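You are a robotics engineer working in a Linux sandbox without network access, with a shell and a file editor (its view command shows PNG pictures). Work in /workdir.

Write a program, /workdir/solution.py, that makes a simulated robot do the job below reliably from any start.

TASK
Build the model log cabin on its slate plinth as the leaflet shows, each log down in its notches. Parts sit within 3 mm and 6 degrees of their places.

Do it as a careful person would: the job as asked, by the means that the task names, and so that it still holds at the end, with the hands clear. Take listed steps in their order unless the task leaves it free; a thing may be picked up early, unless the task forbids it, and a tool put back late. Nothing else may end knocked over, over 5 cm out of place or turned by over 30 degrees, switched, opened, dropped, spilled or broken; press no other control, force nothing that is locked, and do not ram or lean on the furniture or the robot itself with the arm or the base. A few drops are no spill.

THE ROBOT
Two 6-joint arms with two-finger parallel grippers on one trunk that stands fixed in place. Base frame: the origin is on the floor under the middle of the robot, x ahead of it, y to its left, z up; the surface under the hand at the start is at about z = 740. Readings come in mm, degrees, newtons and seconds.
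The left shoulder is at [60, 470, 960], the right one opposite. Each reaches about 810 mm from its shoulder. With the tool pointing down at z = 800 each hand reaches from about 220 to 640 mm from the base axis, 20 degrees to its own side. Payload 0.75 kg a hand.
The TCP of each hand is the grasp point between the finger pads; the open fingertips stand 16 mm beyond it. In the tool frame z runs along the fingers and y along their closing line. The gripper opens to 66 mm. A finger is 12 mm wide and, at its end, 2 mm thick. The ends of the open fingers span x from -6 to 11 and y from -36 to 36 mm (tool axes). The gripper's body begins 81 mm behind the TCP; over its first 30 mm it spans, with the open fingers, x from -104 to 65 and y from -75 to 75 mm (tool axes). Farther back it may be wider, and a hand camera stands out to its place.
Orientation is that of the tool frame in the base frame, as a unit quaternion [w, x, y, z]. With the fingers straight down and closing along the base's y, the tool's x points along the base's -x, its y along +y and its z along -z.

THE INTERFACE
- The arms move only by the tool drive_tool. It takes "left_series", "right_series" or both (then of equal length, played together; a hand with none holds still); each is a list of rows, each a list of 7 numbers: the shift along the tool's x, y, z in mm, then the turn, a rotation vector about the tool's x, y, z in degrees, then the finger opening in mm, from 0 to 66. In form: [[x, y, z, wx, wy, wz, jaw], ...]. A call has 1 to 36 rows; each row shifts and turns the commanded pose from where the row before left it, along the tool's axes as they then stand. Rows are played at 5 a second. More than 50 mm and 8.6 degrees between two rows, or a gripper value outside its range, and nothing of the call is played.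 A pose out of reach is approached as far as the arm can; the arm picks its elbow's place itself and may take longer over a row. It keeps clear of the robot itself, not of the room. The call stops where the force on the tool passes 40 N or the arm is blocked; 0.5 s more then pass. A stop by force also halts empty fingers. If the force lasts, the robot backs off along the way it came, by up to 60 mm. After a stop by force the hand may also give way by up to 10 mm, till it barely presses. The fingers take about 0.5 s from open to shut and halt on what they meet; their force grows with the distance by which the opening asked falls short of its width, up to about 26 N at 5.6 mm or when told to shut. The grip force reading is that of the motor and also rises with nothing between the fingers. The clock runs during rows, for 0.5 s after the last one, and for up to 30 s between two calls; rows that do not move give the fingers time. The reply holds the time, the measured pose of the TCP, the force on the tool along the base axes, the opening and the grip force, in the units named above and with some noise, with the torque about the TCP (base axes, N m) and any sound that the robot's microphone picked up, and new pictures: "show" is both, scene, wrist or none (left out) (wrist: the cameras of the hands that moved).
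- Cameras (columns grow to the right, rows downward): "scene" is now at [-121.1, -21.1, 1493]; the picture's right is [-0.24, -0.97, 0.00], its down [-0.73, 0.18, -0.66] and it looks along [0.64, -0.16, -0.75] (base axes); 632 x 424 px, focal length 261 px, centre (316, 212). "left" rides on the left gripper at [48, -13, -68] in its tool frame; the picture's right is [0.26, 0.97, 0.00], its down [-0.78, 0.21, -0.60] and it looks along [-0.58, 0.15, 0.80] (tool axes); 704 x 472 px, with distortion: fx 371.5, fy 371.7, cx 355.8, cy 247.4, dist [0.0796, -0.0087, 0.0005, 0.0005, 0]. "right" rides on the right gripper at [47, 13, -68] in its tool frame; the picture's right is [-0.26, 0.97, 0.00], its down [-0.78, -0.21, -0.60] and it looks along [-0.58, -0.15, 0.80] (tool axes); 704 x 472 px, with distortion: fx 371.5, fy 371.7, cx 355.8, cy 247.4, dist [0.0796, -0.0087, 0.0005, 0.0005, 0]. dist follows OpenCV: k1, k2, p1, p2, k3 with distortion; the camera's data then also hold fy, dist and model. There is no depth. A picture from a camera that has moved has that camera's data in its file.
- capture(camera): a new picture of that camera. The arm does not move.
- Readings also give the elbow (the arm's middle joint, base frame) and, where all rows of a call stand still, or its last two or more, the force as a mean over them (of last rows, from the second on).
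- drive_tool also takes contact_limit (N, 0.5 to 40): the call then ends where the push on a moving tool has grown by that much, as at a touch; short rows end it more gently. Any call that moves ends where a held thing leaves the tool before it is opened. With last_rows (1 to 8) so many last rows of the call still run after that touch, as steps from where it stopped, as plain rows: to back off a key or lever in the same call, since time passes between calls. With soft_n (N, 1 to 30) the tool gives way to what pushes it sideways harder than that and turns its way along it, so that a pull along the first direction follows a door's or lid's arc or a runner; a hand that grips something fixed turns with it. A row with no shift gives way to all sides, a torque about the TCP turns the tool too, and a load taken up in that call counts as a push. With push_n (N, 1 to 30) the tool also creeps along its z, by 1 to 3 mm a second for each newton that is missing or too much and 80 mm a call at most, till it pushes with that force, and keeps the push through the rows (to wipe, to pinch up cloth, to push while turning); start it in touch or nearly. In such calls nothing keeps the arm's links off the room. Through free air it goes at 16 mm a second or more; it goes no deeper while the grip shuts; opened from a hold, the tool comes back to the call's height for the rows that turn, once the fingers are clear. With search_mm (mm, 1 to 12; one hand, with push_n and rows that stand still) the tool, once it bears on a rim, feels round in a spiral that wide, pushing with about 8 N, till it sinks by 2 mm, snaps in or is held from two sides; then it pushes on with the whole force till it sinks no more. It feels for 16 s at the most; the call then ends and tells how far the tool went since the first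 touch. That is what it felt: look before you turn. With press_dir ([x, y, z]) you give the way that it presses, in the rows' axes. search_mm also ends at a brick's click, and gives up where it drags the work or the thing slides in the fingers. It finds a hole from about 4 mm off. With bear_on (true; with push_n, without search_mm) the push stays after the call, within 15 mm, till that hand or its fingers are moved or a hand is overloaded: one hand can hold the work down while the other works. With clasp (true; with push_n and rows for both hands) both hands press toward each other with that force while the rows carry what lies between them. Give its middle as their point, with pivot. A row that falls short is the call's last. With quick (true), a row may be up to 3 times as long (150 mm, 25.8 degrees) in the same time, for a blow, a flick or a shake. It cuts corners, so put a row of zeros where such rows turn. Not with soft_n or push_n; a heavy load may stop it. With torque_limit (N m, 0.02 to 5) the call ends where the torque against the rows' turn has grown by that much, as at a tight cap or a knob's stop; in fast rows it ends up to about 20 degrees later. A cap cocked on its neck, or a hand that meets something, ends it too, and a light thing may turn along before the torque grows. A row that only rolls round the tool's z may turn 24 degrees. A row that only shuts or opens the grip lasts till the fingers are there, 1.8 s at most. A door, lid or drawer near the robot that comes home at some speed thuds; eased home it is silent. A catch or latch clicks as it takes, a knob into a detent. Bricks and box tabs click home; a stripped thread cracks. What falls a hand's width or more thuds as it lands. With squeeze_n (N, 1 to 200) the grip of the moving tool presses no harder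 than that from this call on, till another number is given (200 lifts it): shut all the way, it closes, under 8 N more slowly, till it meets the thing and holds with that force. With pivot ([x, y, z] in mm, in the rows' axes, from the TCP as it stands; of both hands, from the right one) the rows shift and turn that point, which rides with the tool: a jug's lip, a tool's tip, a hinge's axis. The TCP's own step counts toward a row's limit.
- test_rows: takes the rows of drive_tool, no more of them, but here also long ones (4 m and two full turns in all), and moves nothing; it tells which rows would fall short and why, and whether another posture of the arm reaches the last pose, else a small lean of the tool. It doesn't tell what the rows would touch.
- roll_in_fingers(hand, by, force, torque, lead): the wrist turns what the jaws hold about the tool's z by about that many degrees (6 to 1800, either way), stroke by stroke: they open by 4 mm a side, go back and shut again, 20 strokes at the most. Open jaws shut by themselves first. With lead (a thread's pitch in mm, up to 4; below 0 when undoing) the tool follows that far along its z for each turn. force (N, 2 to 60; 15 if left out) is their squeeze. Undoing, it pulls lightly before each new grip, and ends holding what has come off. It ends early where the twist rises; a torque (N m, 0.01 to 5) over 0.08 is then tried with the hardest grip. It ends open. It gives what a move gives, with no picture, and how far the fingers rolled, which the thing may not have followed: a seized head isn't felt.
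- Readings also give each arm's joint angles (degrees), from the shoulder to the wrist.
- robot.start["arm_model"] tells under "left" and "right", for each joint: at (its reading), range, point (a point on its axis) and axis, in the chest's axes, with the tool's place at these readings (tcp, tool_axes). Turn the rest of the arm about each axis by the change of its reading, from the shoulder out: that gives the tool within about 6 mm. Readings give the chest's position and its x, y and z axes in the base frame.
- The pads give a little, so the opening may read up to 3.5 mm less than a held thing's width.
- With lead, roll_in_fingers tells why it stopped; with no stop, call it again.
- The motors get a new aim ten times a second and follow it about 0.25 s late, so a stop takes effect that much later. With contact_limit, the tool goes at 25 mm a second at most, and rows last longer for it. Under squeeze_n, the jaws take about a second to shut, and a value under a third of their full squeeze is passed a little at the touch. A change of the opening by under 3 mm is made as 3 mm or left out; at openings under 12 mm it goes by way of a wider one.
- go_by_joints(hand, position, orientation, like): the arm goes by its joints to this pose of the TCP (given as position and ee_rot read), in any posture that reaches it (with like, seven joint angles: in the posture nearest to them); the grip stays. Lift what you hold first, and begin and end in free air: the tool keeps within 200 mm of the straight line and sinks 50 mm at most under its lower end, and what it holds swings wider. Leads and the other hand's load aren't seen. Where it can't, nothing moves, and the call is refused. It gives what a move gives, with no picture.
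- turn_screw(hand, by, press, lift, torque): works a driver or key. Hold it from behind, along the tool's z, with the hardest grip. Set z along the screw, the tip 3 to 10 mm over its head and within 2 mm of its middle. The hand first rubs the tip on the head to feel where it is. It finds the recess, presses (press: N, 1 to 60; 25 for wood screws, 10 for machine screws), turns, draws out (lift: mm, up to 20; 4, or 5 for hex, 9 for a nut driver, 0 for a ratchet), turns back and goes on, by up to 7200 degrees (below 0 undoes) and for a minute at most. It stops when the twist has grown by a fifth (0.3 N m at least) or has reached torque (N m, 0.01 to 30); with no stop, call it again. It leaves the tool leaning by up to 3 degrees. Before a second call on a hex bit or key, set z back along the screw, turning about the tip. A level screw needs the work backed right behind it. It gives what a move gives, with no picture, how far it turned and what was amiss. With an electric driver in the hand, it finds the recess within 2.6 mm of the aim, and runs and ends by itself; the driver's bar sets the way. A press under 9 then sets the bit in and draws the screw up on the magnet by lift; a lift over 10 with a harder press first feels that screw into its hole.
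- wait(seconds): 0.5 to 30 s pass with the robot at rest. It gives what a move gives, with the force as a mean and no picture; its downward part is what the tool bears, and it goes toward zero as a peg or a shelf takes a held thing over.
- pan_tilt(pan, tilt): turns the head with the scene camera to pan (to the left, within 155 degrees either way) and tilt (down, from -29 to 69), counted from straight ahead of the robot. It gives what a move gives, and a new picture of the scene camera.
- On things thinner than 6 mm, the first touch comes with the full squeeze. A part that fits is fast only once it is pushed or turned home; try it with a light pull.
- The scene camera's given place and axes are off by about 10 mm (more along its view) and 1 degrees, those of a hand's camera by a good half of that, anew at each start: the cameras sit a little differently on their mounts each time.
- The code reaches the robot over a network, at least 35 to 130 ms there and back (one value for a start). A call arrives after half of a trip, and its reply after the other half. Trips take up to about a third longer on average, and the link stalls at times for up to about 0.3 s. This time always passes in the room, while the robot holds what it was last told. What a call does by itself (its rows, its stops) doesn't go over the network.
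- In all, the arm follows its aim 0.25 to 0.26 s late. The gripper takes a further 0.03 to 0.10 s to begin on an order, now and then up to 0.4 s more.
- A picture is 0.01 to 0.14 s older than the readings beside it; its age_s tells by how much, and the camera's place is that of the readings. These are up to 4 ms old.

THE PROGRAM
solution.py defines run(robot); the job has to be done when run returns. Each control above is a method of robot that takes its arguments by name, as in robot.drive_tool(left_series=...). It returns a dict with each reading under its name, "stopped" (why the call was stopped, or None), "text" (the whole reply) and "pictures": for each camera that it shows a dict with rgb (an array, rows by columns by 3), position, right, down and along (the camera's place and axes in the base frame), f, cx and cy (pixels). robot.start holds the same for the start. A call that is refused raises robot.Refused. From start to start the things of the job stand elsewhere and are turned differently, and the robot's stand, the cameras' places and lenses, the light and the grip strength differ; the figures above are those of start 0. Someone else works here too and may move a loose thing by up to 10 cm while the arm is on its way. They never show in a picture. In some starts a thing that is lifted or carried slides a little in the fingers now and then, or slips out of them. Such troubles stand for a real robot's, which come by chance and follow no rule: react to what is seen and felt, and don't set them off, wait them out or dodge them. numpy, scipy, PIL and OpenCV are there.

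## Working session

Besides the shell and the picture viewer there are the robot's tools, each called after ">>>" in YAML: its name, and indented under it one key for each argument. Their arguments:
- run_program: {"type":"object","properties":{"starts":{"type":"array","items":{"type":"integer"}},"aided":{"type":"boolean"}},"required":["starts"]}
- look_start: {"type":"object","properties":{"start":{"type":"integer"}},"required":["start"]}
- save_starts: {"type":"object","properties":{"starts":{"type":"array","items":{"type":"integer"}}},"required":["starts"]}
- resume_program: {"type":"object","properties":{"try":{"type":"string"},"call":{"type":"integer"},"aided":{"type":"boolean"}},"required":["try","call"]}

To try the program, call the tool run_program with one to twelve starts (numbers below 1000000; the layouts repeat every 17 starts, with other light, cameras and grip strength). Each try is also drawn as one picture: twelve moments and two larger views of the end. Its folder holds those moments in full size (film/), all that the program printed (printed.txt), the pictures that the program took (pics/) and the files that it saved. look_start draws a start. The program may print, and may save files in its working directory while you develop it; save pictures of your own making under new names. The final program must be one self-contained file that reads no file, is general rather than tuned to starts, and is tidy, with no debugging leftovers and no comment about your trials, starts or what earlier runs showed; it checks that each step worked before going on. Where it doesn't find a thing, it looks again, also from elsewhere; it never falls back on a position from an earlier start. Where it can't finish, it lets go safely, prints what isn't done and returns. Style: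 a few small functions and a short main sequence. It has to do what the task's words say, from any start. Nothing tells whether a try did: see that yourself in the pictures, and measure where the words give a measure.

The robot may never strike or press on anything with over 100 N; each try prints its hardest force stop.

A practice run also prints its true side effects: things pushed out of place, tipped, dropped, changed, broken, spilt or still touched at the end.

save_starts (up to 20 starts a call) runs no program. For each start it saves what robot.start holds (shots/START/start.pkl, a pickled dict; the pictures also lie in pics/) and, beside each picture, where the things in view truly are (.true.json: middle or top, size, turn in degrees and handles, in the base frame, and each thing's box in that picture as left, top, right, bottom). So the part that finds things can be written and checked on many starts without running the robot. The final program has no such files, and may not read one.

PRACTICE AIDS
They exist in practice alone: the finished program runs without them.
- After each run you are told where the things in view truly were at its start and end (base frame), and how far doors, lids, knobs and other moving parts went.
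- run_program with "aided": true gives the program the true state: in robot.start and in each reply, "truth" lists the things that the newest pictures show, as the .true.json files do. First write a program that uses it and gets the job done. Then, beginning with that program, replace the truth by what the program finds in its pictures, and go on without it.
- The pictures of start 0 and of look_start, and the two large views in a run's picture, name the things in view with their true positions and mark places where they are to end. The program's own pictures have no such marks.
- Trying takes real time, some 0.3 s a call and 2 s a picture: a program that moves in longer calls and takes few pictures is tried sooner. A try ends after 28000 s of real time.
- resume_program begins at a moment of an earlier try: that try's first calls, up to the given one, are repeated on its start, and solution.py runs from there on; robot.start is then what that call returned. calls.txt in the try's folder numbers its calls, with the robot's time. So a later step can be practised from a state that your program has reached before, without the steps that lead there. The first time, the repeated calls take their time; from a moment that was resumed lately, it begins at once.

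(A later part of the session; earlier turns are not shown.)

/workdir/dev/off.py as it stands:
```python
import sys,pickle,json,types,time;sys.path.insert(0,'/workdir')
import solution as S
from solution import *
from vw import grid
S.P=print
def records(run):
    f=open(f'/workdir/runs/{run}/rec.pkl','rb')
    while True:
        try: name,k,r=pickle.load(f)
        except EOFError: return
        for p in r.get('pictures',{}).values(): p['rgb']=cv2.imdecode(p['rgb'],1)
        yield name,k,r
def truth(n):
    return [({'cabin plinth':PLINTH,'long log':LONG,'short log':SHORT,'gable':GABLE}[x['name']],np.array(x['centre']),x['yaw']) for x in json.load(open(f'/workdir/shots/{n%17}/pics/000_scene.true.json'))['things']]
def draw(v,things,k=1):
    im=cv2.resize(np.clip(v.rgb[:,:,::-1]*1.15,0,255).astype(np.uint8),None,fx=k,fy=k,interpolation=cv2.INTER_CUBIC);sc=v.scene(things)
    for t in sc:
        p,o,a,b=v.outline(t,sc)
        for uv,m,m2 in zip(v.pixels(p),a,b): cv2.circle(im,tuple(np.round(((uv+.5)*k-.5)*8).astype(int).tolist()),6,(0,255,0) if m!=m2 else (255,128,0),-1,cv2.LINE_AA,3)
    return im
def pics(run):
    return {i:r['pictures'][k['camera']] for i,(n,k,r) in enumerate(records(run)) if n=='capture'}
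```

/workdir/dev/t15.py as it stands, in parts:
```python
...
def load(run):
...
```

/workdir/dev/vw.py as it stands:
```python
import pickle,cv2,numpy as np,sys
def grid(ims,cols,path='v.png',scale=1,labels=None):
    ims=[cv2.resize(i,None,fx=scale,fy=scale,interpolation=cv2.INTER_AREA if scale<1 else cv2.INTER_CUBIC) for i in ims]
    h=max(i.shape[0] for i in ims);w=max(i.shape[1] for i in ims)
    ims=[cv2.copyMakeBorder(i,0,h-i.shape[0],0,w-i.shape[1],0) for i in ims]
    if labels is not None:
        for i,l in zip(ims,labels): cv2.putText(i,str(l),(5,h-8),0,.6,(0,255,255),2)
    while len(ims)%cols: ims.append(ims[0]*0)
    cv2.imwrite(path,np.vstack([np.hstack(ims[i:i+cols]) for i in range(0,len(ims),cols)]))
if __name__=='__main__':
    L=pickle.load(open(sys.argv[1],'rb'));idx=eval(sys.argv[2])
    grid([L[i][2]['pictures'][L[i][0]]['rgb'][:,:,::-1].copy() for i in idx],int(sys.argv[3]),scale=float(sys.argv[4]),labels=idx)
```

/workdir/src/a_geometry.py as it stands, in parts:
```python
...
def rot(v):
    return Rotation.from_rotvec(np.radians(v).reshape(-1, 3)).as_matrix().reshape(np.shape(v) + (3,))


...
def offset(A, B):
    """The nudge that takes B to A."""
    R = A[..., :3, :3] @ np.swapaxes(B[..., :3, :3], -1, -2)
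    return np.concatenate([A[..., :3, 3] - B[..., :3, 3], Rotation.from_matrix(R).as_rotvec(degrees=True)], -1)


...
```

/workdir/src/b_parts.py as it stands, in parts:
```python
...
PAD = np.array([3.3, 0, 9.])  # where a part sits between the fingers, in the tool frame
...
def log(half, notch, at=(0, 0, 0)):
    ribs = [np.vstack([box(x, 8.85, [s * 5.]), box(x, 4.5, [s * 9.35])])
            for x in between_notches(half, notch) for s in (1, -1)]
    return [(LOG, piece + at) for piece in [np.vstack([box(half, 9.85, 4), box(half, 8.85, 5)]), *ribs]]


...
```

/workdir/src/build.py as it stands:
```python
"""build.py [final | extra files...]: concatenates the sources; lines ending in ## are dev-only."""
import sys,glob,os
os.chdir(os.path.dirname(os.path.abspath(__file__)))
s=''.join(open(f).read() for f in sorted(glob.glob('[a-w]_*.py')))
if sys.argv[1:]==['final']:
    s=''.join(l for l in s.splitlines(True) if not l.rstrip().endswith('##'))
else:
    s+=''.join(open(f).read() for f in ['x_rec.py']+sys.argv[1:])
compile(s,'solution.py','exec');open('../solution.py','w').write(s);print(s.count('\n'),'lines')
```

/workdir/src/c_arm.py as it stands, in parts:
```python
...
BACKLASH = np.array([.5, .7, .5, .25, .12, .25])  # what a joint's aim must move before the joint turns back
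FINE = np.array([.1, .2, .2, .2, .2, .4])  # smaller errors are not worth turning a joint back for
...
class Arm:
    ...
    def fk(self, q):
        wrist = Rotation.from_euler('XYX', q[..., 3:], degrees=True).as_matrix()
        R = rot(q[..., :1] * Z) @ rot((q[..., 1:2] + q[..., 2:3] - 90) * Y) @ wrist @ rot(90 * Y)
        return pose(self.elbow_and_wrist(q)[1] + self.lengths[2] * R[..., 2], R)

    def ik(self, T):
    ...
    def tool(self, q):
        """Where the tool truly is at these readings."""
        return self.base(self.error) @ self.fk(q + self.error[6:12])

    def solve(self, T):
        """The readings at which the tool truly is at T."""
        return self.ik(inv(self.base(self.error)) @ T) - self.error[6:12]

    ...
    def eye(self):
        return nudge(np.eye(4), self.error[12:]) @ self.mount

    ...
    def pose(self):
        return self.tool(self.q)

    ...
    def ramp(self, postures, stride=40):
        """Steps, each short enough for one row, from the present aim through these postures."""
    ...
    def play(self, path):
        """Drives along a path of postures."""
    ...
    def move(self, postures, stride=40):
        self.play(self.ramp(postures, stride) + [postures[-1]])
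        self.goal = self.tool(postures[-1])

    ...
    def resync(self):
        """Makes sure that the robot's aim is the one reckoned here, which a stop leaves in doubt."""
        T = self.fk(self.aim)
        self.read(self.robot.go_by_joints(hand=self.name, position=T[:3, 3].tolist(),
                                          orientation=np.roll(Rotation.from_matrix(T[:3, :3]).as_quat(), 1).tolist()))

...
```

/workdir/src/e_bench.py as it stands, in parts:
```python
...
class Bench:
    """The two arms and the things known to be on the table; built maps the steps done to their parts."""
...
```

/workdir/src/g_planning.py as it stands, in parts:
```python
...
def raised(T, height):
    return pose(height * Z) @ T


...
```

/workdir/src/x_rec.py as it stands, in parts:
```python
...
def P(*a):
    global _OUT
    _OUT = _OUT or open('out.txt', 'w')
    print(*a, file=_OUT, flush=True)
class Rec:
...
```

```bash
cd /workdir/src && cat x_exp4.py x_exp5.py; cat ../dev/exp3.py | head -50; ls ../runs/006_start1 ../runs/007_start0 ../runs/008_start0
```

```text
np.set_printoptions(suppress=True,linewidth=170,precision=2)
def down(p,yaw=0,lean=(0,0,0)): return pose(p,rot(lean)@rot([0,0,yaw])@DOWN)
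def run(robot):
    L,R=Arm(robot,'left'),Arm(robot,'right');f=open('out.txt','w')
    def P(*a): print(*a,file=f,flush=True)
    def test(a,T):
        p=a.ramp(a.ik(T),100,25);t=robot.test_rows(**{a.name+'_series':a.rows(p)});P('test',T[:3,3],a.ik(T),len(p),t['text'][:400]);return t
    L.go(down([330,280,960]));R.go(down([330,-200,960]))
    for x in(240,220,200,190,180):
        for yaw in (90,0): t=test(R,down([x,-200,768],yaw))
    P(t)
    for x in(260,240,220,200):
        for yaw in (90,0): test(R,down([x,-470,768],yaw))
    C=np.array([340,0,980.])
    def face(s,p,tilt=90,lean=0,yaw=0): return pose(p,rot([s*tilt,0,0])@rot([0,lean,0])@rot([0,0,yaw])@DOWN)@pose([0,0,-8])
    L.jaw=20;R.jaw=40
    for tilt,lean in((90,0),(45,0),(45,20)):
        L.go(face(-1,C+[15,0,0],tilt,lean))
        G=face(1,C-[15,0,0],tilt,-lean)
        R.go(G@pose([0,0,-80]),show='both');P(L.q,L.aim-L.q,R.q,R.aim-R.q,LOG[-1][3]['right_joint angles'],LOG[-1][3]['left_joint angles'])
        for d in(40,20,10,0): test(R,G@pose([0,0,-d]))
        if tilt==90 or lean:
            r=R.go(G,show='both');P(r['stopped'],offset(R.fk(R.q),G));R.go(G@pose([0,0,-80]))
    L.go(down([330,280,960]))
    for p,yaw,lean in(([430,-200,830],0,(0,0,0)),([520,-120,830],80,(15,0,0)),([340,-330,830],90,(0,0,0)),([480,-260,850],-20,(0,-20,0))):
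        R.go(down(np.add(p,[0,0,70]),yaw,lean));R.go(down(np.add(p,[0,0,30]),yaw,lean))
        for z in(20,15,12,10,8,6,4,2,0):
            e,w=R.step(down(np.add(p,[0,0,z]),yaw,lean));P(z,e,w,R.aim-R.q)
        R.go(down(np.add(p,[0,0,70]),yaw,lean))
    for i in range(8):
        T=down([430-.3*i,-200,900-.5*i],20)
        r=robot.go_by_joints(hand='right',position=T[:3,3].tolist(),orientation=np.roll(Rotation.from_matrix(T[:3,:3]).as_quat(),1).tolist());R.read(r);R.aim=R.ik(T);P(r['time'],r['right_position'],R.aim-R.q)
    P(r['text'])
    pickle.dump(LOG,open('log.pkl','wb'))
np.set_printoptions(suppress=True,linewidth=200,precision=2)
def down(p,yaw=0,lean=(0,0,0)): return pose(p,rot(lean)@rot([0,0,yaw])@DOWN)
def run(robot):
    L,R=Arm(robot,'left'),Arm(robot,'right');f=open('out.txt','w')
    def P(*a): print(*a,file=f,flush=True)
    L.go(down([330,280,960]))
    for p in([430,-200,880],[510,-130,880]):
      for kicks in([],[.4],[.8],[.4,-.4,.4],[1,-1,1],[3]):
        R.go(down(np.add(p,[0,0,40]),30));R.go(down(p,30))
        d=R.ik(down(np.add(p,[0,0,-.7]),30))-R.aim;Q=[]
        for i in range(16):
            q=R.aim+d
            R.play(np.array([q+[0,0,0,0,0,k] for k in kicks+[0]]));Q.append(R.q)
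        Q=np.array(Q);T=R.fk(Q)[:,:3,3];t=np.arange(16);c=np.polyfit(t,T,1);res=T-t[:,None]*c[0]-c[1]
        P(p,kicks,'rms',res.std(0),'d',d)
        for j in(1,2,4): P('   ',np.diff(Q[:,j]))
    pickle.dump(LOG,open('log.pkl','wb'))
def run(robot):
    R=Arm(robot,'right');L=Arm(robot,'left');L.go(down([330,280,960],0))
    def step(d,w=(0,0,0),rest=3,**k):
        g=R.cmd.copy();g[:3,3]+=d;g[:3,:3]=rv(w)@g[:3,:3];R.go(g,rest=rest,**k)
    for p in ([520,-120,900],[430,-200,850]):
        R.go(down(p,60))
        for i in range(12): step([.001,0,0])
        for i in range(12): step([.03*(-1)**i,0,0])
        for i in range(12): step([0,0,0],[0,0,.2*(-1)**i])
        for i in range(12): step([0,0,0],[0,0,3*(-1)**i])
        for i in range(24): step([-.2,-.15,0])
        for i in range(12): step([0,0,-1],contact_limit=10)
    dump()
../runs/006_start1:
calls.txt
film
film.png
log.pkl
pics
printed.txt
solution.py

../runs/007_start0:
calls.txt
film
film.png
log.pkl
out.txt
pics
printed.txt
solution.py

../runs/008_start0:
calls.txt
film
film.png
log.pkl
out.txt
pics
printed.txt
solution.py
```

```bash
cd /workdir/runs && tail -48 007_start0/out.txt | cut -c1-220; grep rms 008_start0/out.txt | cut -c1-200; cd ../dev; python - <<'E'
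import sys;sys.path.insert(0,'/workdir/dev')
from off import *
L=pickle.load(open('../runs/006_start1/log.pkl','rb'))
print(len(L),[type(x) for x in L[3]])
for i,l in enumerate(L[:86]):
    r=l[-1]
    if i<14 or i>72: print(i,round(r['time'],1),r['right_position'],r['right_joint angles'],r['right_wrist_force'])
E
```

```text
2 [-0.6  -0.5  -0.1   0.12  0.41 -0.17] [ 0.    0.09  0.1   0.   -0.2  -0.18] [-0.4   0.01  1.02  0.26 -1.07 -0.78]
0 [ 0.7   0.1   1.    0.49 -0.03 -0.16] [ 0.    0.13  0.12  0.08 -0.47 -0.32] [-0.36  0.17  0.84  0.15 -0.73 -0.78]
20 [-0.5   0.1  -0.3  -0.08 -0.08  0.49] [-0.19  1.68  1.35 -0.45 -2.21 -0.09] [-0.32  0.36  0.57 -0.58 -0.06  0.17]
15 [-0.9  -0.2   0.4  -0.08  0.08 -0.16] [-0.13  0.74  0.17  0.14 -0.86  0.26] [-0.38  0.5   0.48 -0.25 -0.21  0.24]
12 [-0.3  -0.2  -1.1   0.08 -0.24  0.  ] [-0.06  0.56  0.08  0.05 -0.75 -0.26] [-0.4   0.52  0.15 -0.2   0.35 -0.13]
10 [-0.   -0.2  -0.7  -0.08 -0.08  0.  ] [-0.    0.32 -0.    0.   -0.29 -0.  ] [-0.42  0.45  0.28 -0.1   0.1  -0.23]
8 [ 0.2  -0.1   0.6  -0.08 -0.08  0.  ] [-0.    0.22  0.    0.07 -0.16 -0.05] [-0.42  0.54  0.29 -0.03  0.06 -0.28]
6 [-0.3  -0.4  -0.2   0.08 -0.24 -0.  ] [-0.    0.38  0.14  0.07 -0.48 -0.05] [-0.37  0.7  -0.01 -0.06  0.46 -0.2 ]
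4 [ 0.4  -0.1  -0.7   0.08 -0.24  0.  ] [ 0.    0.46 -0.    0.09 -0.41 -0.06] [-0.36  0.68  0.03  0.03  0.49 -0.26]
2 [-0.3  -0.4  -0.4  -0.    0.16  0.  ] [ 0.    0.28 -0.    0.11 -0.09 -0.08] [-0.3   0.61  0.08 -0.01  0.3  -0.16]
0 [-1.   -0.1  -0.9   0.08  0.41  0.16] [ 0.    0.23  0.09  0.09 -0.47 -0.07] [-0.29  0.45  0.08 -0.18  0.14  0.13]
20 [-1.6   0.3   0.6   0.    0.01 -0.11] [ 0.31  1.55  1.11 -1.02 -2.21  0.97] [ 0.15  0.79  0.22 -0.43 -0.69 -0.03]
15 [-0.3   0.3  -1.6  -0.21 -0.2   0.2 ] [-0.    0.76  0.05 -0.73 -0.74  0.5 ] [ 0.15  0.66 -0.   -0.46 -0.23  0.09]
12 [ 0.1   0.6   1.3  -0.14 -0.34  0.32] [-0.    0.19 -0.   -0.23 -0.1   0.38] [ 0.16  0.84 -0.04 -0.66 -0.11  0.55]
10 [-0.4  -1.2  -1.9  -0.66  0.13 -0.23] [-0.    0.39  0.   -0.23 -0.05  0.51] [ 0.16  0.55  0.01 -0.37 -0.36  0.2 ]
8 [ 1.9   0.6   0.9  -0.16 -0.56 -0.41] [-0.   -0.    0.18  0.14 -0.66 -0.  ] [ 0.12  0.51  0.25  0.33 -0.27 -0.39]
6 [-0.3   1.4   1.    0.05 -0.02  0.24] [-0.    0.1   0.35  0.17 -0.15 -0.49] [ 0.17  0.59  0.35 -0.51 -0.25  0.12]
4 [ 0.5  -0.4   1.2  -0.45 -0.4   0.02] [-0.    0.3   0.2  -0.76 -0.32  0.81] [ 0.13  0.69  0.34 -0.32 -0.28  0.14]
2 [-0.8  -0.5  -0.4  -0.44 -0.02 -0.3 ] [-0.    0.32  0.09  0.17 -0.31  0.  ] [ 0.09  0.66  0.3   0.04 -0.49 -0.21]
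0 [ 0.2  -0.8  -0.1  -0.54 -0.38 -0.11] [-0.    0.18  0.06 -0.18 -0.49 -0.  ] [ 0.11  0.64  0.19  0.15 -0.38 -0.51]
88.2 [427.1, -204.8, 892.4] [ 0.16 -0.42 -0.88  0.28  0.02 -0.5 ]
89.0 [427.2, -204.8, 891.2] [ 0.21 -0.6  -0.73  0.23 -0.05 -0.54]
89.8 [427.2, -204.7, 891.3] [ 0.22 -0.61 -0.59  0.23 -0.18 -0.52]
90.6 [427.5, -204.4, 891.2] [ 0.24 -0.7  -0.36  0.23 -0.32 -0.4 ]
91.4 [427.5, -204.4, 891.2] [ 0.26 -0.71 -0.25  0.23 -0.43 -0.38]
92.2 [428.1, -203.8, 891.4] [ 0.24 -0.63 -0.23  0.28 -0.16 -0.52]
93.1 [428.1, -203.8, 891.4] [ 0.26 -0.63 -0.12  0.28 -0.27 -0.5 ]
93.9 [428.5, -203.5, 891.2] [ 0.26 -0.68  0.02  0.33 -0.26 -0.52]
time: 93.9
left_position: [329.1, 275.9, 960.5]
left_ee_rot: [-0.003, 0.004, 1.0, -0.002]
left_wrist_force: [4.0, -3.8, -0.2]
left_ft_torque: [-0.05, -0.05, -0.02]
left_finger_gap: 20.7
left_grip_force: 0.0
left_joint angles: [35.6, -1.9, 0.0, 111.6, 0.4, 70.3, 35.0]
left_elbow: [101.0, 441.0, 1261.9]
right_position: [428.5, -203.5, 891.2]
right_ee_rot: [-0.006, -0.168, 0.986, -0.006]
right_wrist_force: [1.9, 0.0, 2.1]
right_ft_torque: [-0.07, 0.04, -0.03]
right_finger_gap: 40.2
right_grip_force: 0.0
right_joint angles: [36.0, 25.1, 0.0, 87.6, -0.2, 68.3, 16.6]
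right_elbow: [207.0, -364.0, 1207.2]
chest position: [-0.1, -0.1, 960.0]
chest axes: [[1.0, 0.0, 0.0], [0.0, 1.0, 0.0], [0.0, 0.0, 1.0]]
head pan, tilt: [-13.8, 48.4]
[430, -200, 880] [] rms [0.29 0.37 0.54] d [ 0.    0.06  0.05 -0.   -0.11 -0.  ]
[430, -200, 880] [0.4] rms [0.34 0.23 0.37] d [ 0.    0.06  0.05 -0.   -0.11 -0.  ]
[430, -200, 880] [0.8] rms [0.44 0.35 0.65] d [ 0.    0.06  0.05 -0.   -0.11 -0.  ]
[430, -200, 880] [0.4, -0.4, 0.4] rms [0.38 0.3  0.57] d [ 0.    0.06  0.05 -0.   -0.11 -0.  ]
[430, -200, 880] [1, -1, 1] rms [0.36 0.37 0.77] d [ 0.    0.06  0.05 -0.   -0.11 -0.  ]
[430, -200, 880] [3] rms [0.41 0.34 0.68] d [ 0.    0.06  0.05 -0.   -0.11 -0.  ]
[510, -130, 880] [] rms [0.31 0.22 0.45] d [ 0.    0.02  0.09  0.   -0.11 -0.  ]
[510, -130, 880] [0.4] rms [0.46 0.46 1.14] d [ 0.    0.02  0.09  0.   -0.11 -0.  ]
[510, -130, 880] [0.8] rms [0.26 0.44 1.48] d [ 0.    0.02  0.09  0.   -0.11 -0.  ]
[510, -130, 880] [0.4, -0.4, 0.4] rms [0.57 0.57 2.38] d [ 0.    0.02  0.09  0.   -0.11 -0.  ]
[510, -130, 880] [1, -1, 1] rms [0.64 0.45 1.47] d [ 0.    0.02  0.09  0.   -0.11 -0.  ]
[510, -130, 880] [3] rms [0.68 0.52 1.71] d [ 0.    0.02  0.09  0.   -0.11 -0.  ]
171 [<class 'str'>, <class 'numpy.ndarray'>, <class 'dict'>]
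0 2.2 [399.0, -206.5, 981.1] [37.9, 15.7, 0.0, 84.2, -0.1, 81.3, 37.6] [-1.6, -0.4, -1.4]
1 4.9 [518.6, -118.2, 901.0] [37.6, 55.1, 0.0, 31.4, -0.2, 94.0, -22.3] [-12.2, -8.5, -1.8]
2 6.3 [518.6, -118.2, 901.0] [37.6, 55.1, 0.0, 31.4, -0.2, 94.0, -22.3] [-11.1, -7.9, -1.9]
3 7.7 [518.6, -118.2, 901.0] [37.6, 55.1, 0.0, 31.4, -0.2, 94.0, -22.3] [-12.3, -8.4, -1.6]
4 9.0 [518.6, -118.2, 901.0] [37.6, 55.1, 0.0, 31.4, -0.2, 94.0, -22.3] [-11.8, -9.3, -1.3]
5 10.4 [518.6, -118.2, 901.0] [37.6, 55.1, 0.0, 31.4, -0.2, 94.0, -22.3] [-12.2, -8.7, -1.3]
6 11.7 [518.6, -118.2, 901.0] [37.6, 55.1, 0.0, 31.4, -0.2, 94.0, -22.3] [-12.8, -8.8, -1.7]
7 13.1 [518.6, -118.2, 901.0] [37.6, 55.1, 0.0, 31.4, -0.2, 94.0, -22.3] [-11.3, -8.8, -1.4]
8 14.4 [518.6, -118.2, 901.0] [37.6, 55.1, 0.0, 31.4, -0.2, 94.0, -22.3] [-12.5, -8.7, -1.4]
9 15.8 [518.6, -118.2, 901.0] [37.6, 55.2, 0.0, 31.4, -0.2, 94.0, -22.3] [-12.0, -8.0, -1.9]
10 17.1 [518.6, -118.2, 901.0] [37.6, 55.2, 0.0, 31.4, -0.2, 94.0, -22.3] [-12.6, -8.1, -1.9]
11 18.5 [518.6, -118.2, 901.0] [37.6, 55.2, 0.0, 31.4, -0.2, 94.0, -22.3] [-11.5, -8.0, -2.0]
12 19.9 [518.6, -118.2, 901.0] [37.6, 55.2, 0.0, 31.4, -0.2, 94.0, -22.3] [-11.0, -8.3, -1.4]
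13 21.2 [518.6, -118.2, 901.0] [37.6, 55.2, 0.0, 31.4, -0.2, 94.0, -22.3] [-12.7, -7.6, -1.5]
73 102.6 [515.5, -121.8, 887.7] [37.4, 53.8, 0.0, 36.5, -0.2, 90.9, -22.9] [13.6, 9.8, 0.9]
74 104.0 [515.3, -122.1, 887.0] [37.4, 53.8, 0.0, 36.7, -0.2, 90.7, -22.9] [13.5, 9.8, 0.5]
75 105.3 [515.2, -122.1, 886.0] [37.4, 53.7, 0.0, 37.0, -0.2, 90.5, -22.9] [8.2, 7.0, -0.6]
76 106.7 [515.5, -121.9, 885.5] [37.4, 53.7, 0.0, 37.1, -0.2, 90.3, -22.9] [12.3, 8.7, 0.0]
77 108.0 [514.8, -122.5, 883.9] [37.4, 53.4, 0.0, 38.0, -0.2, 89.8, -22.9] [13.3, 9.5, 0.4]
78 109.4 [515.2, -122.2, 883.9] [37.4, 53.4, 0.0, 38.0, -0.2, 89.6, -22.9] [10.4, 8.9, 0.1]
79 110.8 [515.1, -122.4, 882.6] [37.4, 53.4, 0.0, 38.3, -0.2, 89.4, -22.9] [12.3, 8.9, -0.8]
80 112.1 [515.1, -122.4, 882.6] [37.4, 53.4, 0.0, 38.3, -0.2, 89.4, -22.9] [13.0, 10.3, 0.0]
81 113.5 [514.8, -122.5, 881.1] [37.4, 53.4, 0.0, 38.6, -0.2, 89.1, -22.9] [11.9, 11.0, 0.5]
82 114.8 [514.8, -122.5, 881.1] [37.4, 53.4, 0.0, 38.6, -0.2, 89.1, -22.9] [9.3, 7.2, -0.3]
83 116.2 [515.2, -122.2, 881.0] [37.4, 53.4, 0.0, 38.6, -0.2, 88.9, -22.9] [11.7, 7.2, -0.3]
84 117.5 [515.2, -122.2, 881.0] [37.4, 53.4, 0.0, 38.6, -0.2, 88.9, -22.9] [7.0, 5.5, -0.2]
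85 118.9 [515.7, -122.1, 881.1] [37.4, 53.4, 0.0, 38.6, -0.2, 88.8, -22.9] [4.9, 2.4, 0.7]
```

```bash
cd /workdir/src && cat > x_exp7.py <<'E'
def creep(self, goal, point=PAD):
        here = self.pose @ pose(point)
        weight = np.array([1, 1, .3, .3, .3, 1])
        slopes = offset(self.tool(self.q + .01 * np.eye(6)) @ pose(point), here) * 100 * weight
        stiff = np.where(np.abs(self.solve(self.goal) - self.q) > .3, .01, [25, 6, 6, .01, .01, .01])
        undone = np.linalg.solve(slopes @ slopes.T + np.diag(stiff), slopes @ (weight * offset(self.goal @ pose(point), here)))
        onward = self.solve(goal) - self.solve(self.goal)
        step = onward + undone * np.where(np.abs(undone) > 2.5 * FINE, [.9]*3+[V[1]]*3, [.6]*3+[V[0]]*3)
        back = (step * self.way < 0) & (np.abs(onward + undone) > FINE)
        self.way = np.where(back, -self.way, self.way)
        self.goal = goal
        q = self.aim + step + back * self.way * BACKLASH * ([1]*3+[V[2]]*3)
        if V[3]:
            before=self.q; self.aim = q; self.resync(); moved=self.q-before
            self.way = np.where(np.abs(moved) > .08, np.sign(moved), self.way)
        else:
            self.play(self.ramp([q], 12))
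        return offset(self.pose @ pose(point), goal @ pose(point))
def run(robot):
    global V
    robot = Rec(robot); b = Bench(robot); R, L = b.arms; L.move([L.home]); log = {}
    for p, yaw in (([430,-200,850],30), ([510,-150,880],90), ([380,-300,860],0), ([450,-330,850],-80)):
        for V in ((.3,.5,0,0), (.5,.5,0,0), (.7,.7,0,0), (.4,.4,.6,0), (.5,.5,0,1), (.8,.8,0,1)):
            T = pose(p, rot(yaw*Z) @ rot(180*Y))
            R.move([R.solve(pose([0,-60,90]) @ T), R.solve(raised(T, 45))])
            E = [creep(R, raised(T, h)) for h in (25, 14, 14, 10, 10, 10, 10, 10, 10, 7, 4, 2, 0)]
            log.setdefault(V, []).append(E)
            P(p, V, norm(np.array(E)[:, :2], axis=1), np.array(E)[:, 2].round(1))
    for V, E in log.items(): P(V, np.sqrt((np.array(E)[..., :2] ** 2).sum(-1).mean(0)))
E
python build.py x_exp7.py
```

```text
1323 lines
```

>>> run_program:
  starts: [0,1]
  aided: true

```text
start 0: the program ran to its end; ended at 313 s after 337 calls; force stops 0; side effects: none; picture: runs/012_start0/film.png
truly, at the start (base frame, mm): cabin plinth middle [436.0, -211.0, 757.0], turned -85.0 degrees; short log middle [278.0, -443.0, 759.0], turned -92.0 degrees; long log middle [269.0, 149.0, 759.0], turned -89.0 degrees; short log middle [330.0, -445.0, 759.0], turned -92.0 degrees; long log middle [323.0, 109.0, 759.0], turned 80.0 degrees; short log middle [382.0, -447.0, 759.0], turned -92.0 degrees; long log middle [373.0, 150.0, 759.0], turned -89.0 degrees; short log middle [433.0, -450.0, 759.0], turned -92.0 degrees; long log middle [425.0, 150.0, 759.0], turned -89.0 degrees; short log middle [485.0, -452.0, 759.0], turned -92.0 degrees; long log middle [477.0, 151.0, 759.0], turned -89.0 degrees; short log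 middle [537.0, -454.0, 759.0], turned -92.0 degrees; long log middle [529.0, 151.0, 759.0], turned -89.0 degrees; gable middle [271.0, -597.0, 772.0], turned -92.0 degrees; gable middle [323.0, -599.0, 772.0], turned -92.0 degrees; long log middle [475.0, 32.0, 759.0], turned -177.0 degrees
truly, at the end (base frame, mm): cabin plinth middle [436.0, -211.0, 757.0], turned -85.0 degrees; short log middle [278.0, -443.0, 759.0], turned -92.0 degrees; long log middle [269.0, 149.0, 759.0], turned -89.0 degrees; short log middle [330.0, -445.0, 759.0], turned -92.0 degrees; long log middle [323.0, 109.0, 759.0], turned 80.0 degrees; short log middle [382.0, -447.0, 759.0], turned -92.0 degrees; long log middle [373.0, 150.0, 759.0], turned -89.0 degrees; short log middle [433.0, -450.0, 759.0], turned -92.0 degrees; long log middle [425.0, 150.0, 759.0], turned -89.0 degrees; short log middle [485.0, -452.0, 759.0], turned -92.0 degrees; long log middle [477.0, 151.0, 759.0], turned -89.0 degrees; short log middle [537.0, -454.0, 759.0], turned -92.0 degrees; long log middle [529.0, 151.0, 759.0], turned -89.0 degrees; gable middle [271.0, -597.0, 772.0], turned -92.0 degrees; gable middle [323.0, -599.0, 772.0], turned -92.0 degrees; long log middle [475.0, 32.0, 759.0], turned -177.0 degrees

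start 1: the program ran to its end; ended at 292 s after 337 calls; force stops 0; side effects: none; picture: runs/012_start1/film.png
truly, at the start (base frame, mm): cabin plinth middle [416.0, -189.0, 757.0], turned -5.0 degrees; short log middle [270.0, -458.0, 759.0], turned -88.0 degrees; long log middle [261.0, 145.0, 759.0], turned -85.0 degrees; short log middle [322.0, -456.0, 759.0], turned -88.0 degrees; long log middle [313.0, 149.0, 759.0], turned -85.0 degrees; short log middle [374.0, -455.0, 759.0], turned -88.0 degrees; long log middle [365.0, 154.0, 759.0], turned -85.0 degrees; short log middle [426.0, -453.0, 759.0], turned -88.0 degrees; long log middle [417.0, 159.0, 759.0], turned -85.0 degrees; short log middle [478.0, -451.0, 759.0], turned -88.0 degrees; long log middle [468.0, 164.0, 759.0], turned -85.0 degrees; short log middle [530.0, -449.0, 759.0], turned -88.0 degrees; long log middle [520.0, 168.0, 759.0], turned -85.0 degrees; gable middle [276.0, -612.0, 772.0], turned -88.0 degrees; gable middle [327.0, -610.0, 772.0], turned -88.0 degrees; long log middle [402.0, 35.0, 759.0], turned 5.0 degrees
truly, at the end (base frame, mm): cabin plinth middle [416.0, -189.0, 757.0], turned -5.0 degrees; short log middle [270.0, -458.0, 759.0], turned -88.0 degrees; long log middle [261.0, 145.0, 759.0], turned -85.0 degrees; short log middle [322.0, -456.0, 759.0], turned -88.0 degrees; long log middle [313.0, 149.0, 759.0], turned -85.0 degrees; short log middle [374.0, -455.0, 759.0], turned -88.0 degrees; long log middle [365.0, 154.0, 759.0], turned -85.0 degrees; short log middle [426.0, -453.0, 759.0], turned -88.0 degrees; long log middle [417.0, 159.0, 759.0], turned -85.0 degrees; short log middle [478.0, -451.0, 759.0], turned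 -88.0 degrees; long log middle [468.0, 164.0, 759.0], turned -85.0 degrees; short log middle [530.0, -449.0, 759.0], turned -88.0 degrees; long log middle [520.0, 168.0, 759.0], turned -85.0 degrees; gable middle [276.0, -612.0, 772.0], turned -88.0 degrees; gable middle [327.0, -610.0, 772.0], turned -88.0 degrees; long log middle [402.0, 35.0, 759.0], turned 5.0 degrees
```

```bash
cd /workdir/runs && cat 012_start0/out.txt; tail -6 012_start1/out.txt
```

```text
[430, -200, 850] (0.3, 0.5, 0, 0) [1.4  1.69 2.84 1.3  1.3  1.28 0.74 0.74 0.74 1.1  1.68 0.44 0.4 ] [ 1.1  0.4 -3.4  0.5  0.5  0.3 -0.4 -0.4 -0.4  2.1  0.6  0.7  0.3]
[430, -200, 850] (0.5, 0.5, 0, 0) [3.81 0.97 0.56 0.75 0.75 0.75 0.85 0.6  0.67 1.06 1.68 0.73 1.18] [ 4.2  0.5 -0.5 -0.6 -1.  -0.9 -1.1 -1.1 -1.1  0.5  2.5 -0.2  0.5]
[430, -200, 850] (0.7, 0.7, 0, 0) [2.59 0.34 0.57 0.85 1.25 1.28 0.97 0.4  0.21 1.06 2.05 1.91 0.39] [-0.1 -0.8 -1.2 -0.3 -2.7 -2.6 -2.5 -2.5 -2.3  0.9  2.2  3.7  1.7]
[430, -200, 850] (0.4, 0.4, 0.6, 0) [0.61 0.66 1.46 0.38 0.33 0.36 0.36 2.41 2.25 1.51 2.18 1.18 1.28] [ 1.7  0.8 -1.5 -0.  -0.5 -0.4 -0.4 -0.4 -0.5  0.7  2.6  1.1  2.4]
[430, -200, 850] (0.5, 0.5, 0, 1) [3.96 1.41 1.55 0.62 0.62 0.44 0.49 0.41 0.56 0.2  1.09 0.86 0.82] [-5.7 -2.1 -2.5 -0.6 -0.7 -0.9 -1.3 -2.3 -2.3  0.6  2.8 -0.4  0.1]
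[430, -200, 850] (0.8, 0.8, 0, 1) [0.49 1.96 1.54 1.47 0.35 0.49 0.85 0.85 0.63 0.25 1.37 1.01 0.65] [-1.   0.2 -0.9  0.  -1.  -1.  -1.4 -1.4 -1.4  1.6  1.8  0.9  0.7]
[510, -150, 880] (0.3, 0.5, 0, 0) [1.53 1.38 1.85 1.36 1.42 1.07 2.79 1.13 1.35 1.68 1.48 1.16 0.26] [ 0.  -4.6 -4.8 -0.8 -0.8  4.7  4.9  4.2  3.2 -1.   0.7 -1.1  0.4]
[510, -150, 880] (0.5, 0.5, 0, 0) [2.12 1.88 2.25 0.9  0.63 1.07 2.48 0.7  0.38 2.43 1.48 0.99 1.39] [ 1.4 -4.1 -6.1 -2.1 -2.6  1.9  1.   2.3  2.3  5.1  3.4 -3.3  2. ]
[510, -150, 880] (0.7, 0.7, 0, 0) [0.34 0.6  0.64 0.55 0.2  0.37 0.65 0.48 1.6  0.66 1.54 1.46 1.26] [-1.4 -2.7 -0.5  0.6  0.5  0.4  4.   3.8  1.6  0.4 -3.  -1.4  0.2]
[510, -150, 880] (0.4, 0.4, 0.6, 0) [2.6  1.04 0.76 0.6  0.96 1.91 0.5  0.5  0.82 0.96 2.18 1.76 2.21] [-7.8  4.9 -0.2  3.5  4.7  3.7 -0.1 -0.  -0.   2.8 -1.1 -1.9 -1.3]
[510, -150, 880] (0.5, 0.5, 0, 1) [2.09 0.74 1.62 0.1  0.1  0.1  0.44 0.78 0.95 2.39 2.14 0.45 2.04] [ 0.5 -1.3 -2.6 -1.6 -1.6 -1.6 -1.6  0.7  0.5 -1.   1.1  3.1  5.3]
[510, -150, 880] (0.8, 0.8, 0, 1) [1.88 0.58 0.5  1.59 0.9  0.6  0.07 1.82 1.58 2.1  0.37 0.2  1.79] [-8.   6.   4.3 -2.7 -3.  -1.3  0.5  0.6 -5.5 -3.  -2.2 -0.2  1.9]
[380, -300, 860] (0.3, 0.5, 0, 0) [2.9  1.77 1.8  0.51 0.62 0.62 0.18 0.26 0.26 1.56 0.94 0.8  0.38] [-1.   0.5 -1.4 -0.1 -0.4 -0.4 -0.5 -0.5 -0.5  2.7  0.1 -0.6 -0.2]
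[380, -300, 860] (0.5, 0.5, 0, 0) [1.32 1.34 1.34 0.73 0.75 0.88 1.45 0.48 0.48 0.25 1.71 0.97 1.02] [-0.4  0.5 -1.   0.9  0.9 -1.1 -1.1 -1.1 -1.1  0.3  1.5  0.4  0.3]
[380, -300, 860] (0.7, 0.7, 0, 0) [0.85 2.27 0.64 0.48 0.98 0.38 1.9  0.86 0.62 2.54 1.47 0.69 0.6 ] [ 1.9  1.1 -2.4  0.7  0.  -1.2 -1.2 -0.4 -0.3  2.8  3.1  1.   0.5]
[380, -300, 860] (0.4, 0.4, 0.6, 0) [1.09 0.87 1.34 1.11 1.33 1.59 1.59 0.58 0.58 0.37 1.58 1.21 1.14] [ 1.   1.6  0.2 -0.  -0.4 -0.9 -1.  -0.1 -0.1  0.5  0.8  1.3  1.2]
[380, -300, 860] (0.5, 0.5, 0, 1) [1.77 0.16 0.16 0.24 0.24 0.24 0.24 0.29 0.97 0.94 1.17 0.29 0.37] [ 0.2 -0.7 -1.  -0.3 -0.3 -0.3 -0.3 -1.2 -2.   0.5  1.3  0.8  0.7]
[380, -300, 860] (0.8, 0.8, 0, 1) [3.04 1.26 1.93 0.36 0.22 0.66 0.86 0.56 0.47 1.75 1.1  1.1  1.12] [ 0.6 -1.5 -2.8  0.1  0.1 -0.6 -0.8 -0.5 -0.8 -4.1 -2.9 -0.9  1.2]
[450, -330, 850] (0.3, 0.5, 0, 0) [3.26 0.78 1.32 1.29 0.86 0.39 0.44 0.29 0.29 0.91 0.2  1.25 1.2 ] [ 3.2  2.2 -1.9  0.3 -0.7  0.1  0.1 -0.4 -0.4 -2.5 -1.   0.4  1.2]
[450, -330, 850] (0.5, 0.5, 0, 0) [2.04 0.84 0.62 0.43 0.43 0.36 0.44 0.44 0.44 0.2  0.77 1.39 0.44] [ 2.5  2.7  1.2  0.2 -0.1 -0.5 -0.8 -0.8 -0.8  0.3  0.7  0.6  0. ]
[450, -330, 850] (0.7, 0.7, 0, 0) [1.85 0.76 0.88 1.68 1.41 0.66 1.37 0.72 0.72 0.25 2.74 1.9  0.23] [ 4.9  0.6 -1.4 -1.9 -2.2 -2.1 -2.  -2.1 -2.1  1.   2.8  3.3  0.6]
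[450, -330, 850] (0.4, 0.4, 0.6, 0) [2.49 0.4  0.49 0.61 0.58 0.64 0.53 0.58 0.99 1.15 0.5  0.25 0.75] [ 0.7  0.  -0.4 -0.7 -1.  -2.1 -2.1 -2.1 -2.1  0.9  0.6  0.1  0.6]
[450, -330, 850] (0.5, 0.5, 0, 1) [2.08 2.45 1.53 0.09 0.09 0.09 0.66 0.72 0.66 0.5  0.55 0.36 0.46] [-0.5  0.4 -1.   0.7  0.5  0.5 -1.  -1.3 -1.8  0.4  0.6  0.5  0.7]
[450, -330, 850] (0.8, 0.8, 0, 1) [1.94 1.02 0.65 1.09 0.63 0.63 0.57 1.45 0.27 1.3  0.56 0.58 0.64] [-0.1 -0.5 -3.6 -0.5 -0.5 -0.5 -0.5 -1.  -0.8  1.9  1.6  1.7 -0.4]
(0.3, 0.5, 0, 0) [2.42 1.46 2.03 1.17 1.1  0.91 1.46 0.7  0.79 1.35 1.22 0.97 0.67]
(0.5, 0.5, 0, 0) [2.5  1.32 1.37 0.72 0.65 0.81 1.52 0.56 0.51 1.34 1.46 1.05 1.07]
(0.7, 0.7, 0, 0) [1.66 1.25 0.69 1.01 1.07 0.77 1.31 0.64 0.94 1.42 2.01 1.57 0.73]
(0.4, 0.4, 0.6, 0) [1.9  0.78 1.09 0.73 0.89 1.3  0.89 1.3  1.33 1.08 1.75 1.23 1.45]
(0.5, 0.5, 0, 1) [2.62 1.46 1.36 0.34 0.34 0.26 0.48 0.59 0.8  1.31 1.36 0.54 1.14]
(0.8, 0.8, 0, 1) [2.05 1.31 1.3  1.22 0.59 0.6  0.67 1.27 0.89 1.52 0.94 0.81 1.15]
(0.3, 0.5, 0, 0) [2.   1.05 1.27 1.22 0.99 0.75 1.53 1.12 0.7  1.1  0.84 1.2  1.57]
(0.5, 0.5, 0, 0) [1.75 2.14 1.56 2.24 1.49 1.1  0.99 1.14 1.11 1.3  0.74 1.76 0.46]
(0.7, 0.7, 0, 0) [1.98 1.64 1.01 0.76 1.74 1.83 1.11 1.49 1.24 1.3  2.09 1.7  1.78]
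(0.4, 0.4, 0.6, 0) [2.68 1.17 1.46 1.36 1.   0.76 0.76 1.29 0.9  0.65 1.43 1.08 1.91]
(0.5, 0.5, 0, 1) [2.53 1.55 1.23 1.22 0.53 0.74 0.63 0.89 0.78 1.25 1.   0.99 0.94]
(0.8, 0.8, 0, 1) [1.93 2.58 1.17 0.81 0.85 0.97 0.84 0.84 0.69 0.9  0.8  0.89 0.99]
```

```bash
cd /workdir/dev && cat > jt.py <<'E'
import sys;sys.path.insert(0,'/workdir/dev')
from off import *
def fine_q(a,r):
    """fuse position (0.1 mm), quaternion (0.001) and joint readings (0.1 deg)"""
    h=a.name;T=pose(r[h+'_position'],Rotation.from_quat(np.roll(r[h+'_ee_rot'],-1)).as_matrix());q=a.ik(T)
    j=np.array(r[h+'_joint angles'])[[0,1,3,4,5,6]];j=j*np.where(np.abs(j-q)<np.abs(j+q),1,-1)
    J=offset(a.fk(q+.01*np.eye(6)),a.fk(q)).T*100
    W=np.diag(1/np.array([.03]*3+[.035]*3)**2);H=J.T@W@J
    return q+np.linalg.solve(H+np.eye(6)/.03**2,(j-q)/.03**2),J
def joints(run):
    R=records(run);st=next(R)[2];b=Bench(types.SimpleNamespace(start=st));A={a.name:a for a in b.arms};cmd={a.name:a.fk(a.q) for a in b.arms};out=[];Q={h:A[h].q for h in A}
    for i,(n,k,r) in enumerate(R,1):
        for h,a in A.items():
            if n=='drive_tool' and h+'_series' in k or n=='go_by_joints' and k['hand']==h:
                c0=a.ik(cmd[h]);q0=Q[h]
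                if n=='go_by_joints': cmd[h]=pose(k['position'],Rotation.from_quat(np.roll(k['orientation'],-1)).as_matrix())
                for row in k.get(h+'_series',[]): cmd[h]=cmd[h]@pose(row[:3],rot(np.array(row[3:6])))
                Q[h],J=fine_q(a,r);F=np.r_[r[h+'_wrist_force'],r[h+'_ft_torque']]
                tau=(J*np.array([np.degrees(1e-3)]*3+[1]*3)[:,None]).T@F
                out.append(dict(i=i,h=h,n=len(k.get(h+'_series',[])),c0=c0,c=a.ik(cmd[h]),q0=q0,q=Q[h],arm=a,f=F,t=r['time'],gap=r[h+'_finger_gap'],tau=tau,J=J))
    return out
if __name__=='__main__':
    for o in joints(sys.argv[1]):
        if int(sys.argv[2])<=o['i']<=int(sys.argv[3]):
            a=o['arm'];print(o['i'],o['n'],'dc',o['c']-o['c0'],'dq',o['q']-o['q0'],'lag',o['c']-o['q'],'tau',o['tau'])
E
cat > /tmp/c.py <<'E'
import sys;sys.path.insert(0,'/workdir/dev')
from jt import *
ims=[]
def plot(x,y,c,xr,yr,name):
    im=np.full((300,300,3),255,np.uint8);cv2.line(im,(150,0),(150,300),(200,200,200));cv2.line(im,(0,150),(300,150),(200,200,200))
    for a,b,k in zip(x,y,c): cv2.circle(im,(int(150+150*a/xr),int(150-150*b/yr)),2,(0,0,255) if k else (200,0,0),-1)
    cv2.putText(im,f'{name} {xr} {yr}',(3,12),0,.45,(0,0,0));ims.append(im)
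for run in('012_start0','012_start1'):
    O=joints(run)[2:];lag=np.array([o['c']-o['q'] for o in O]);tau=np.array([o['tau'] for o in O]);g=np.array([o['n']==0 for o in O]);dq=np.array([o['q']-o['q0'] for o in O])
    for j in range(6): plot(lag[:,j],tau[:,j],g,2,[2,3,3,.3,.3,.2][j],'lag/tau%d'%(j+1))
    for j in range(6): plot(lag[:,j],np.clip(dq[:,j],-1.4,1.4),g,2,1.5,'lag/dq%d'%(j+1))
grid(ims,6)
E
python /tmp/c.py
```

```text
(no output)
```

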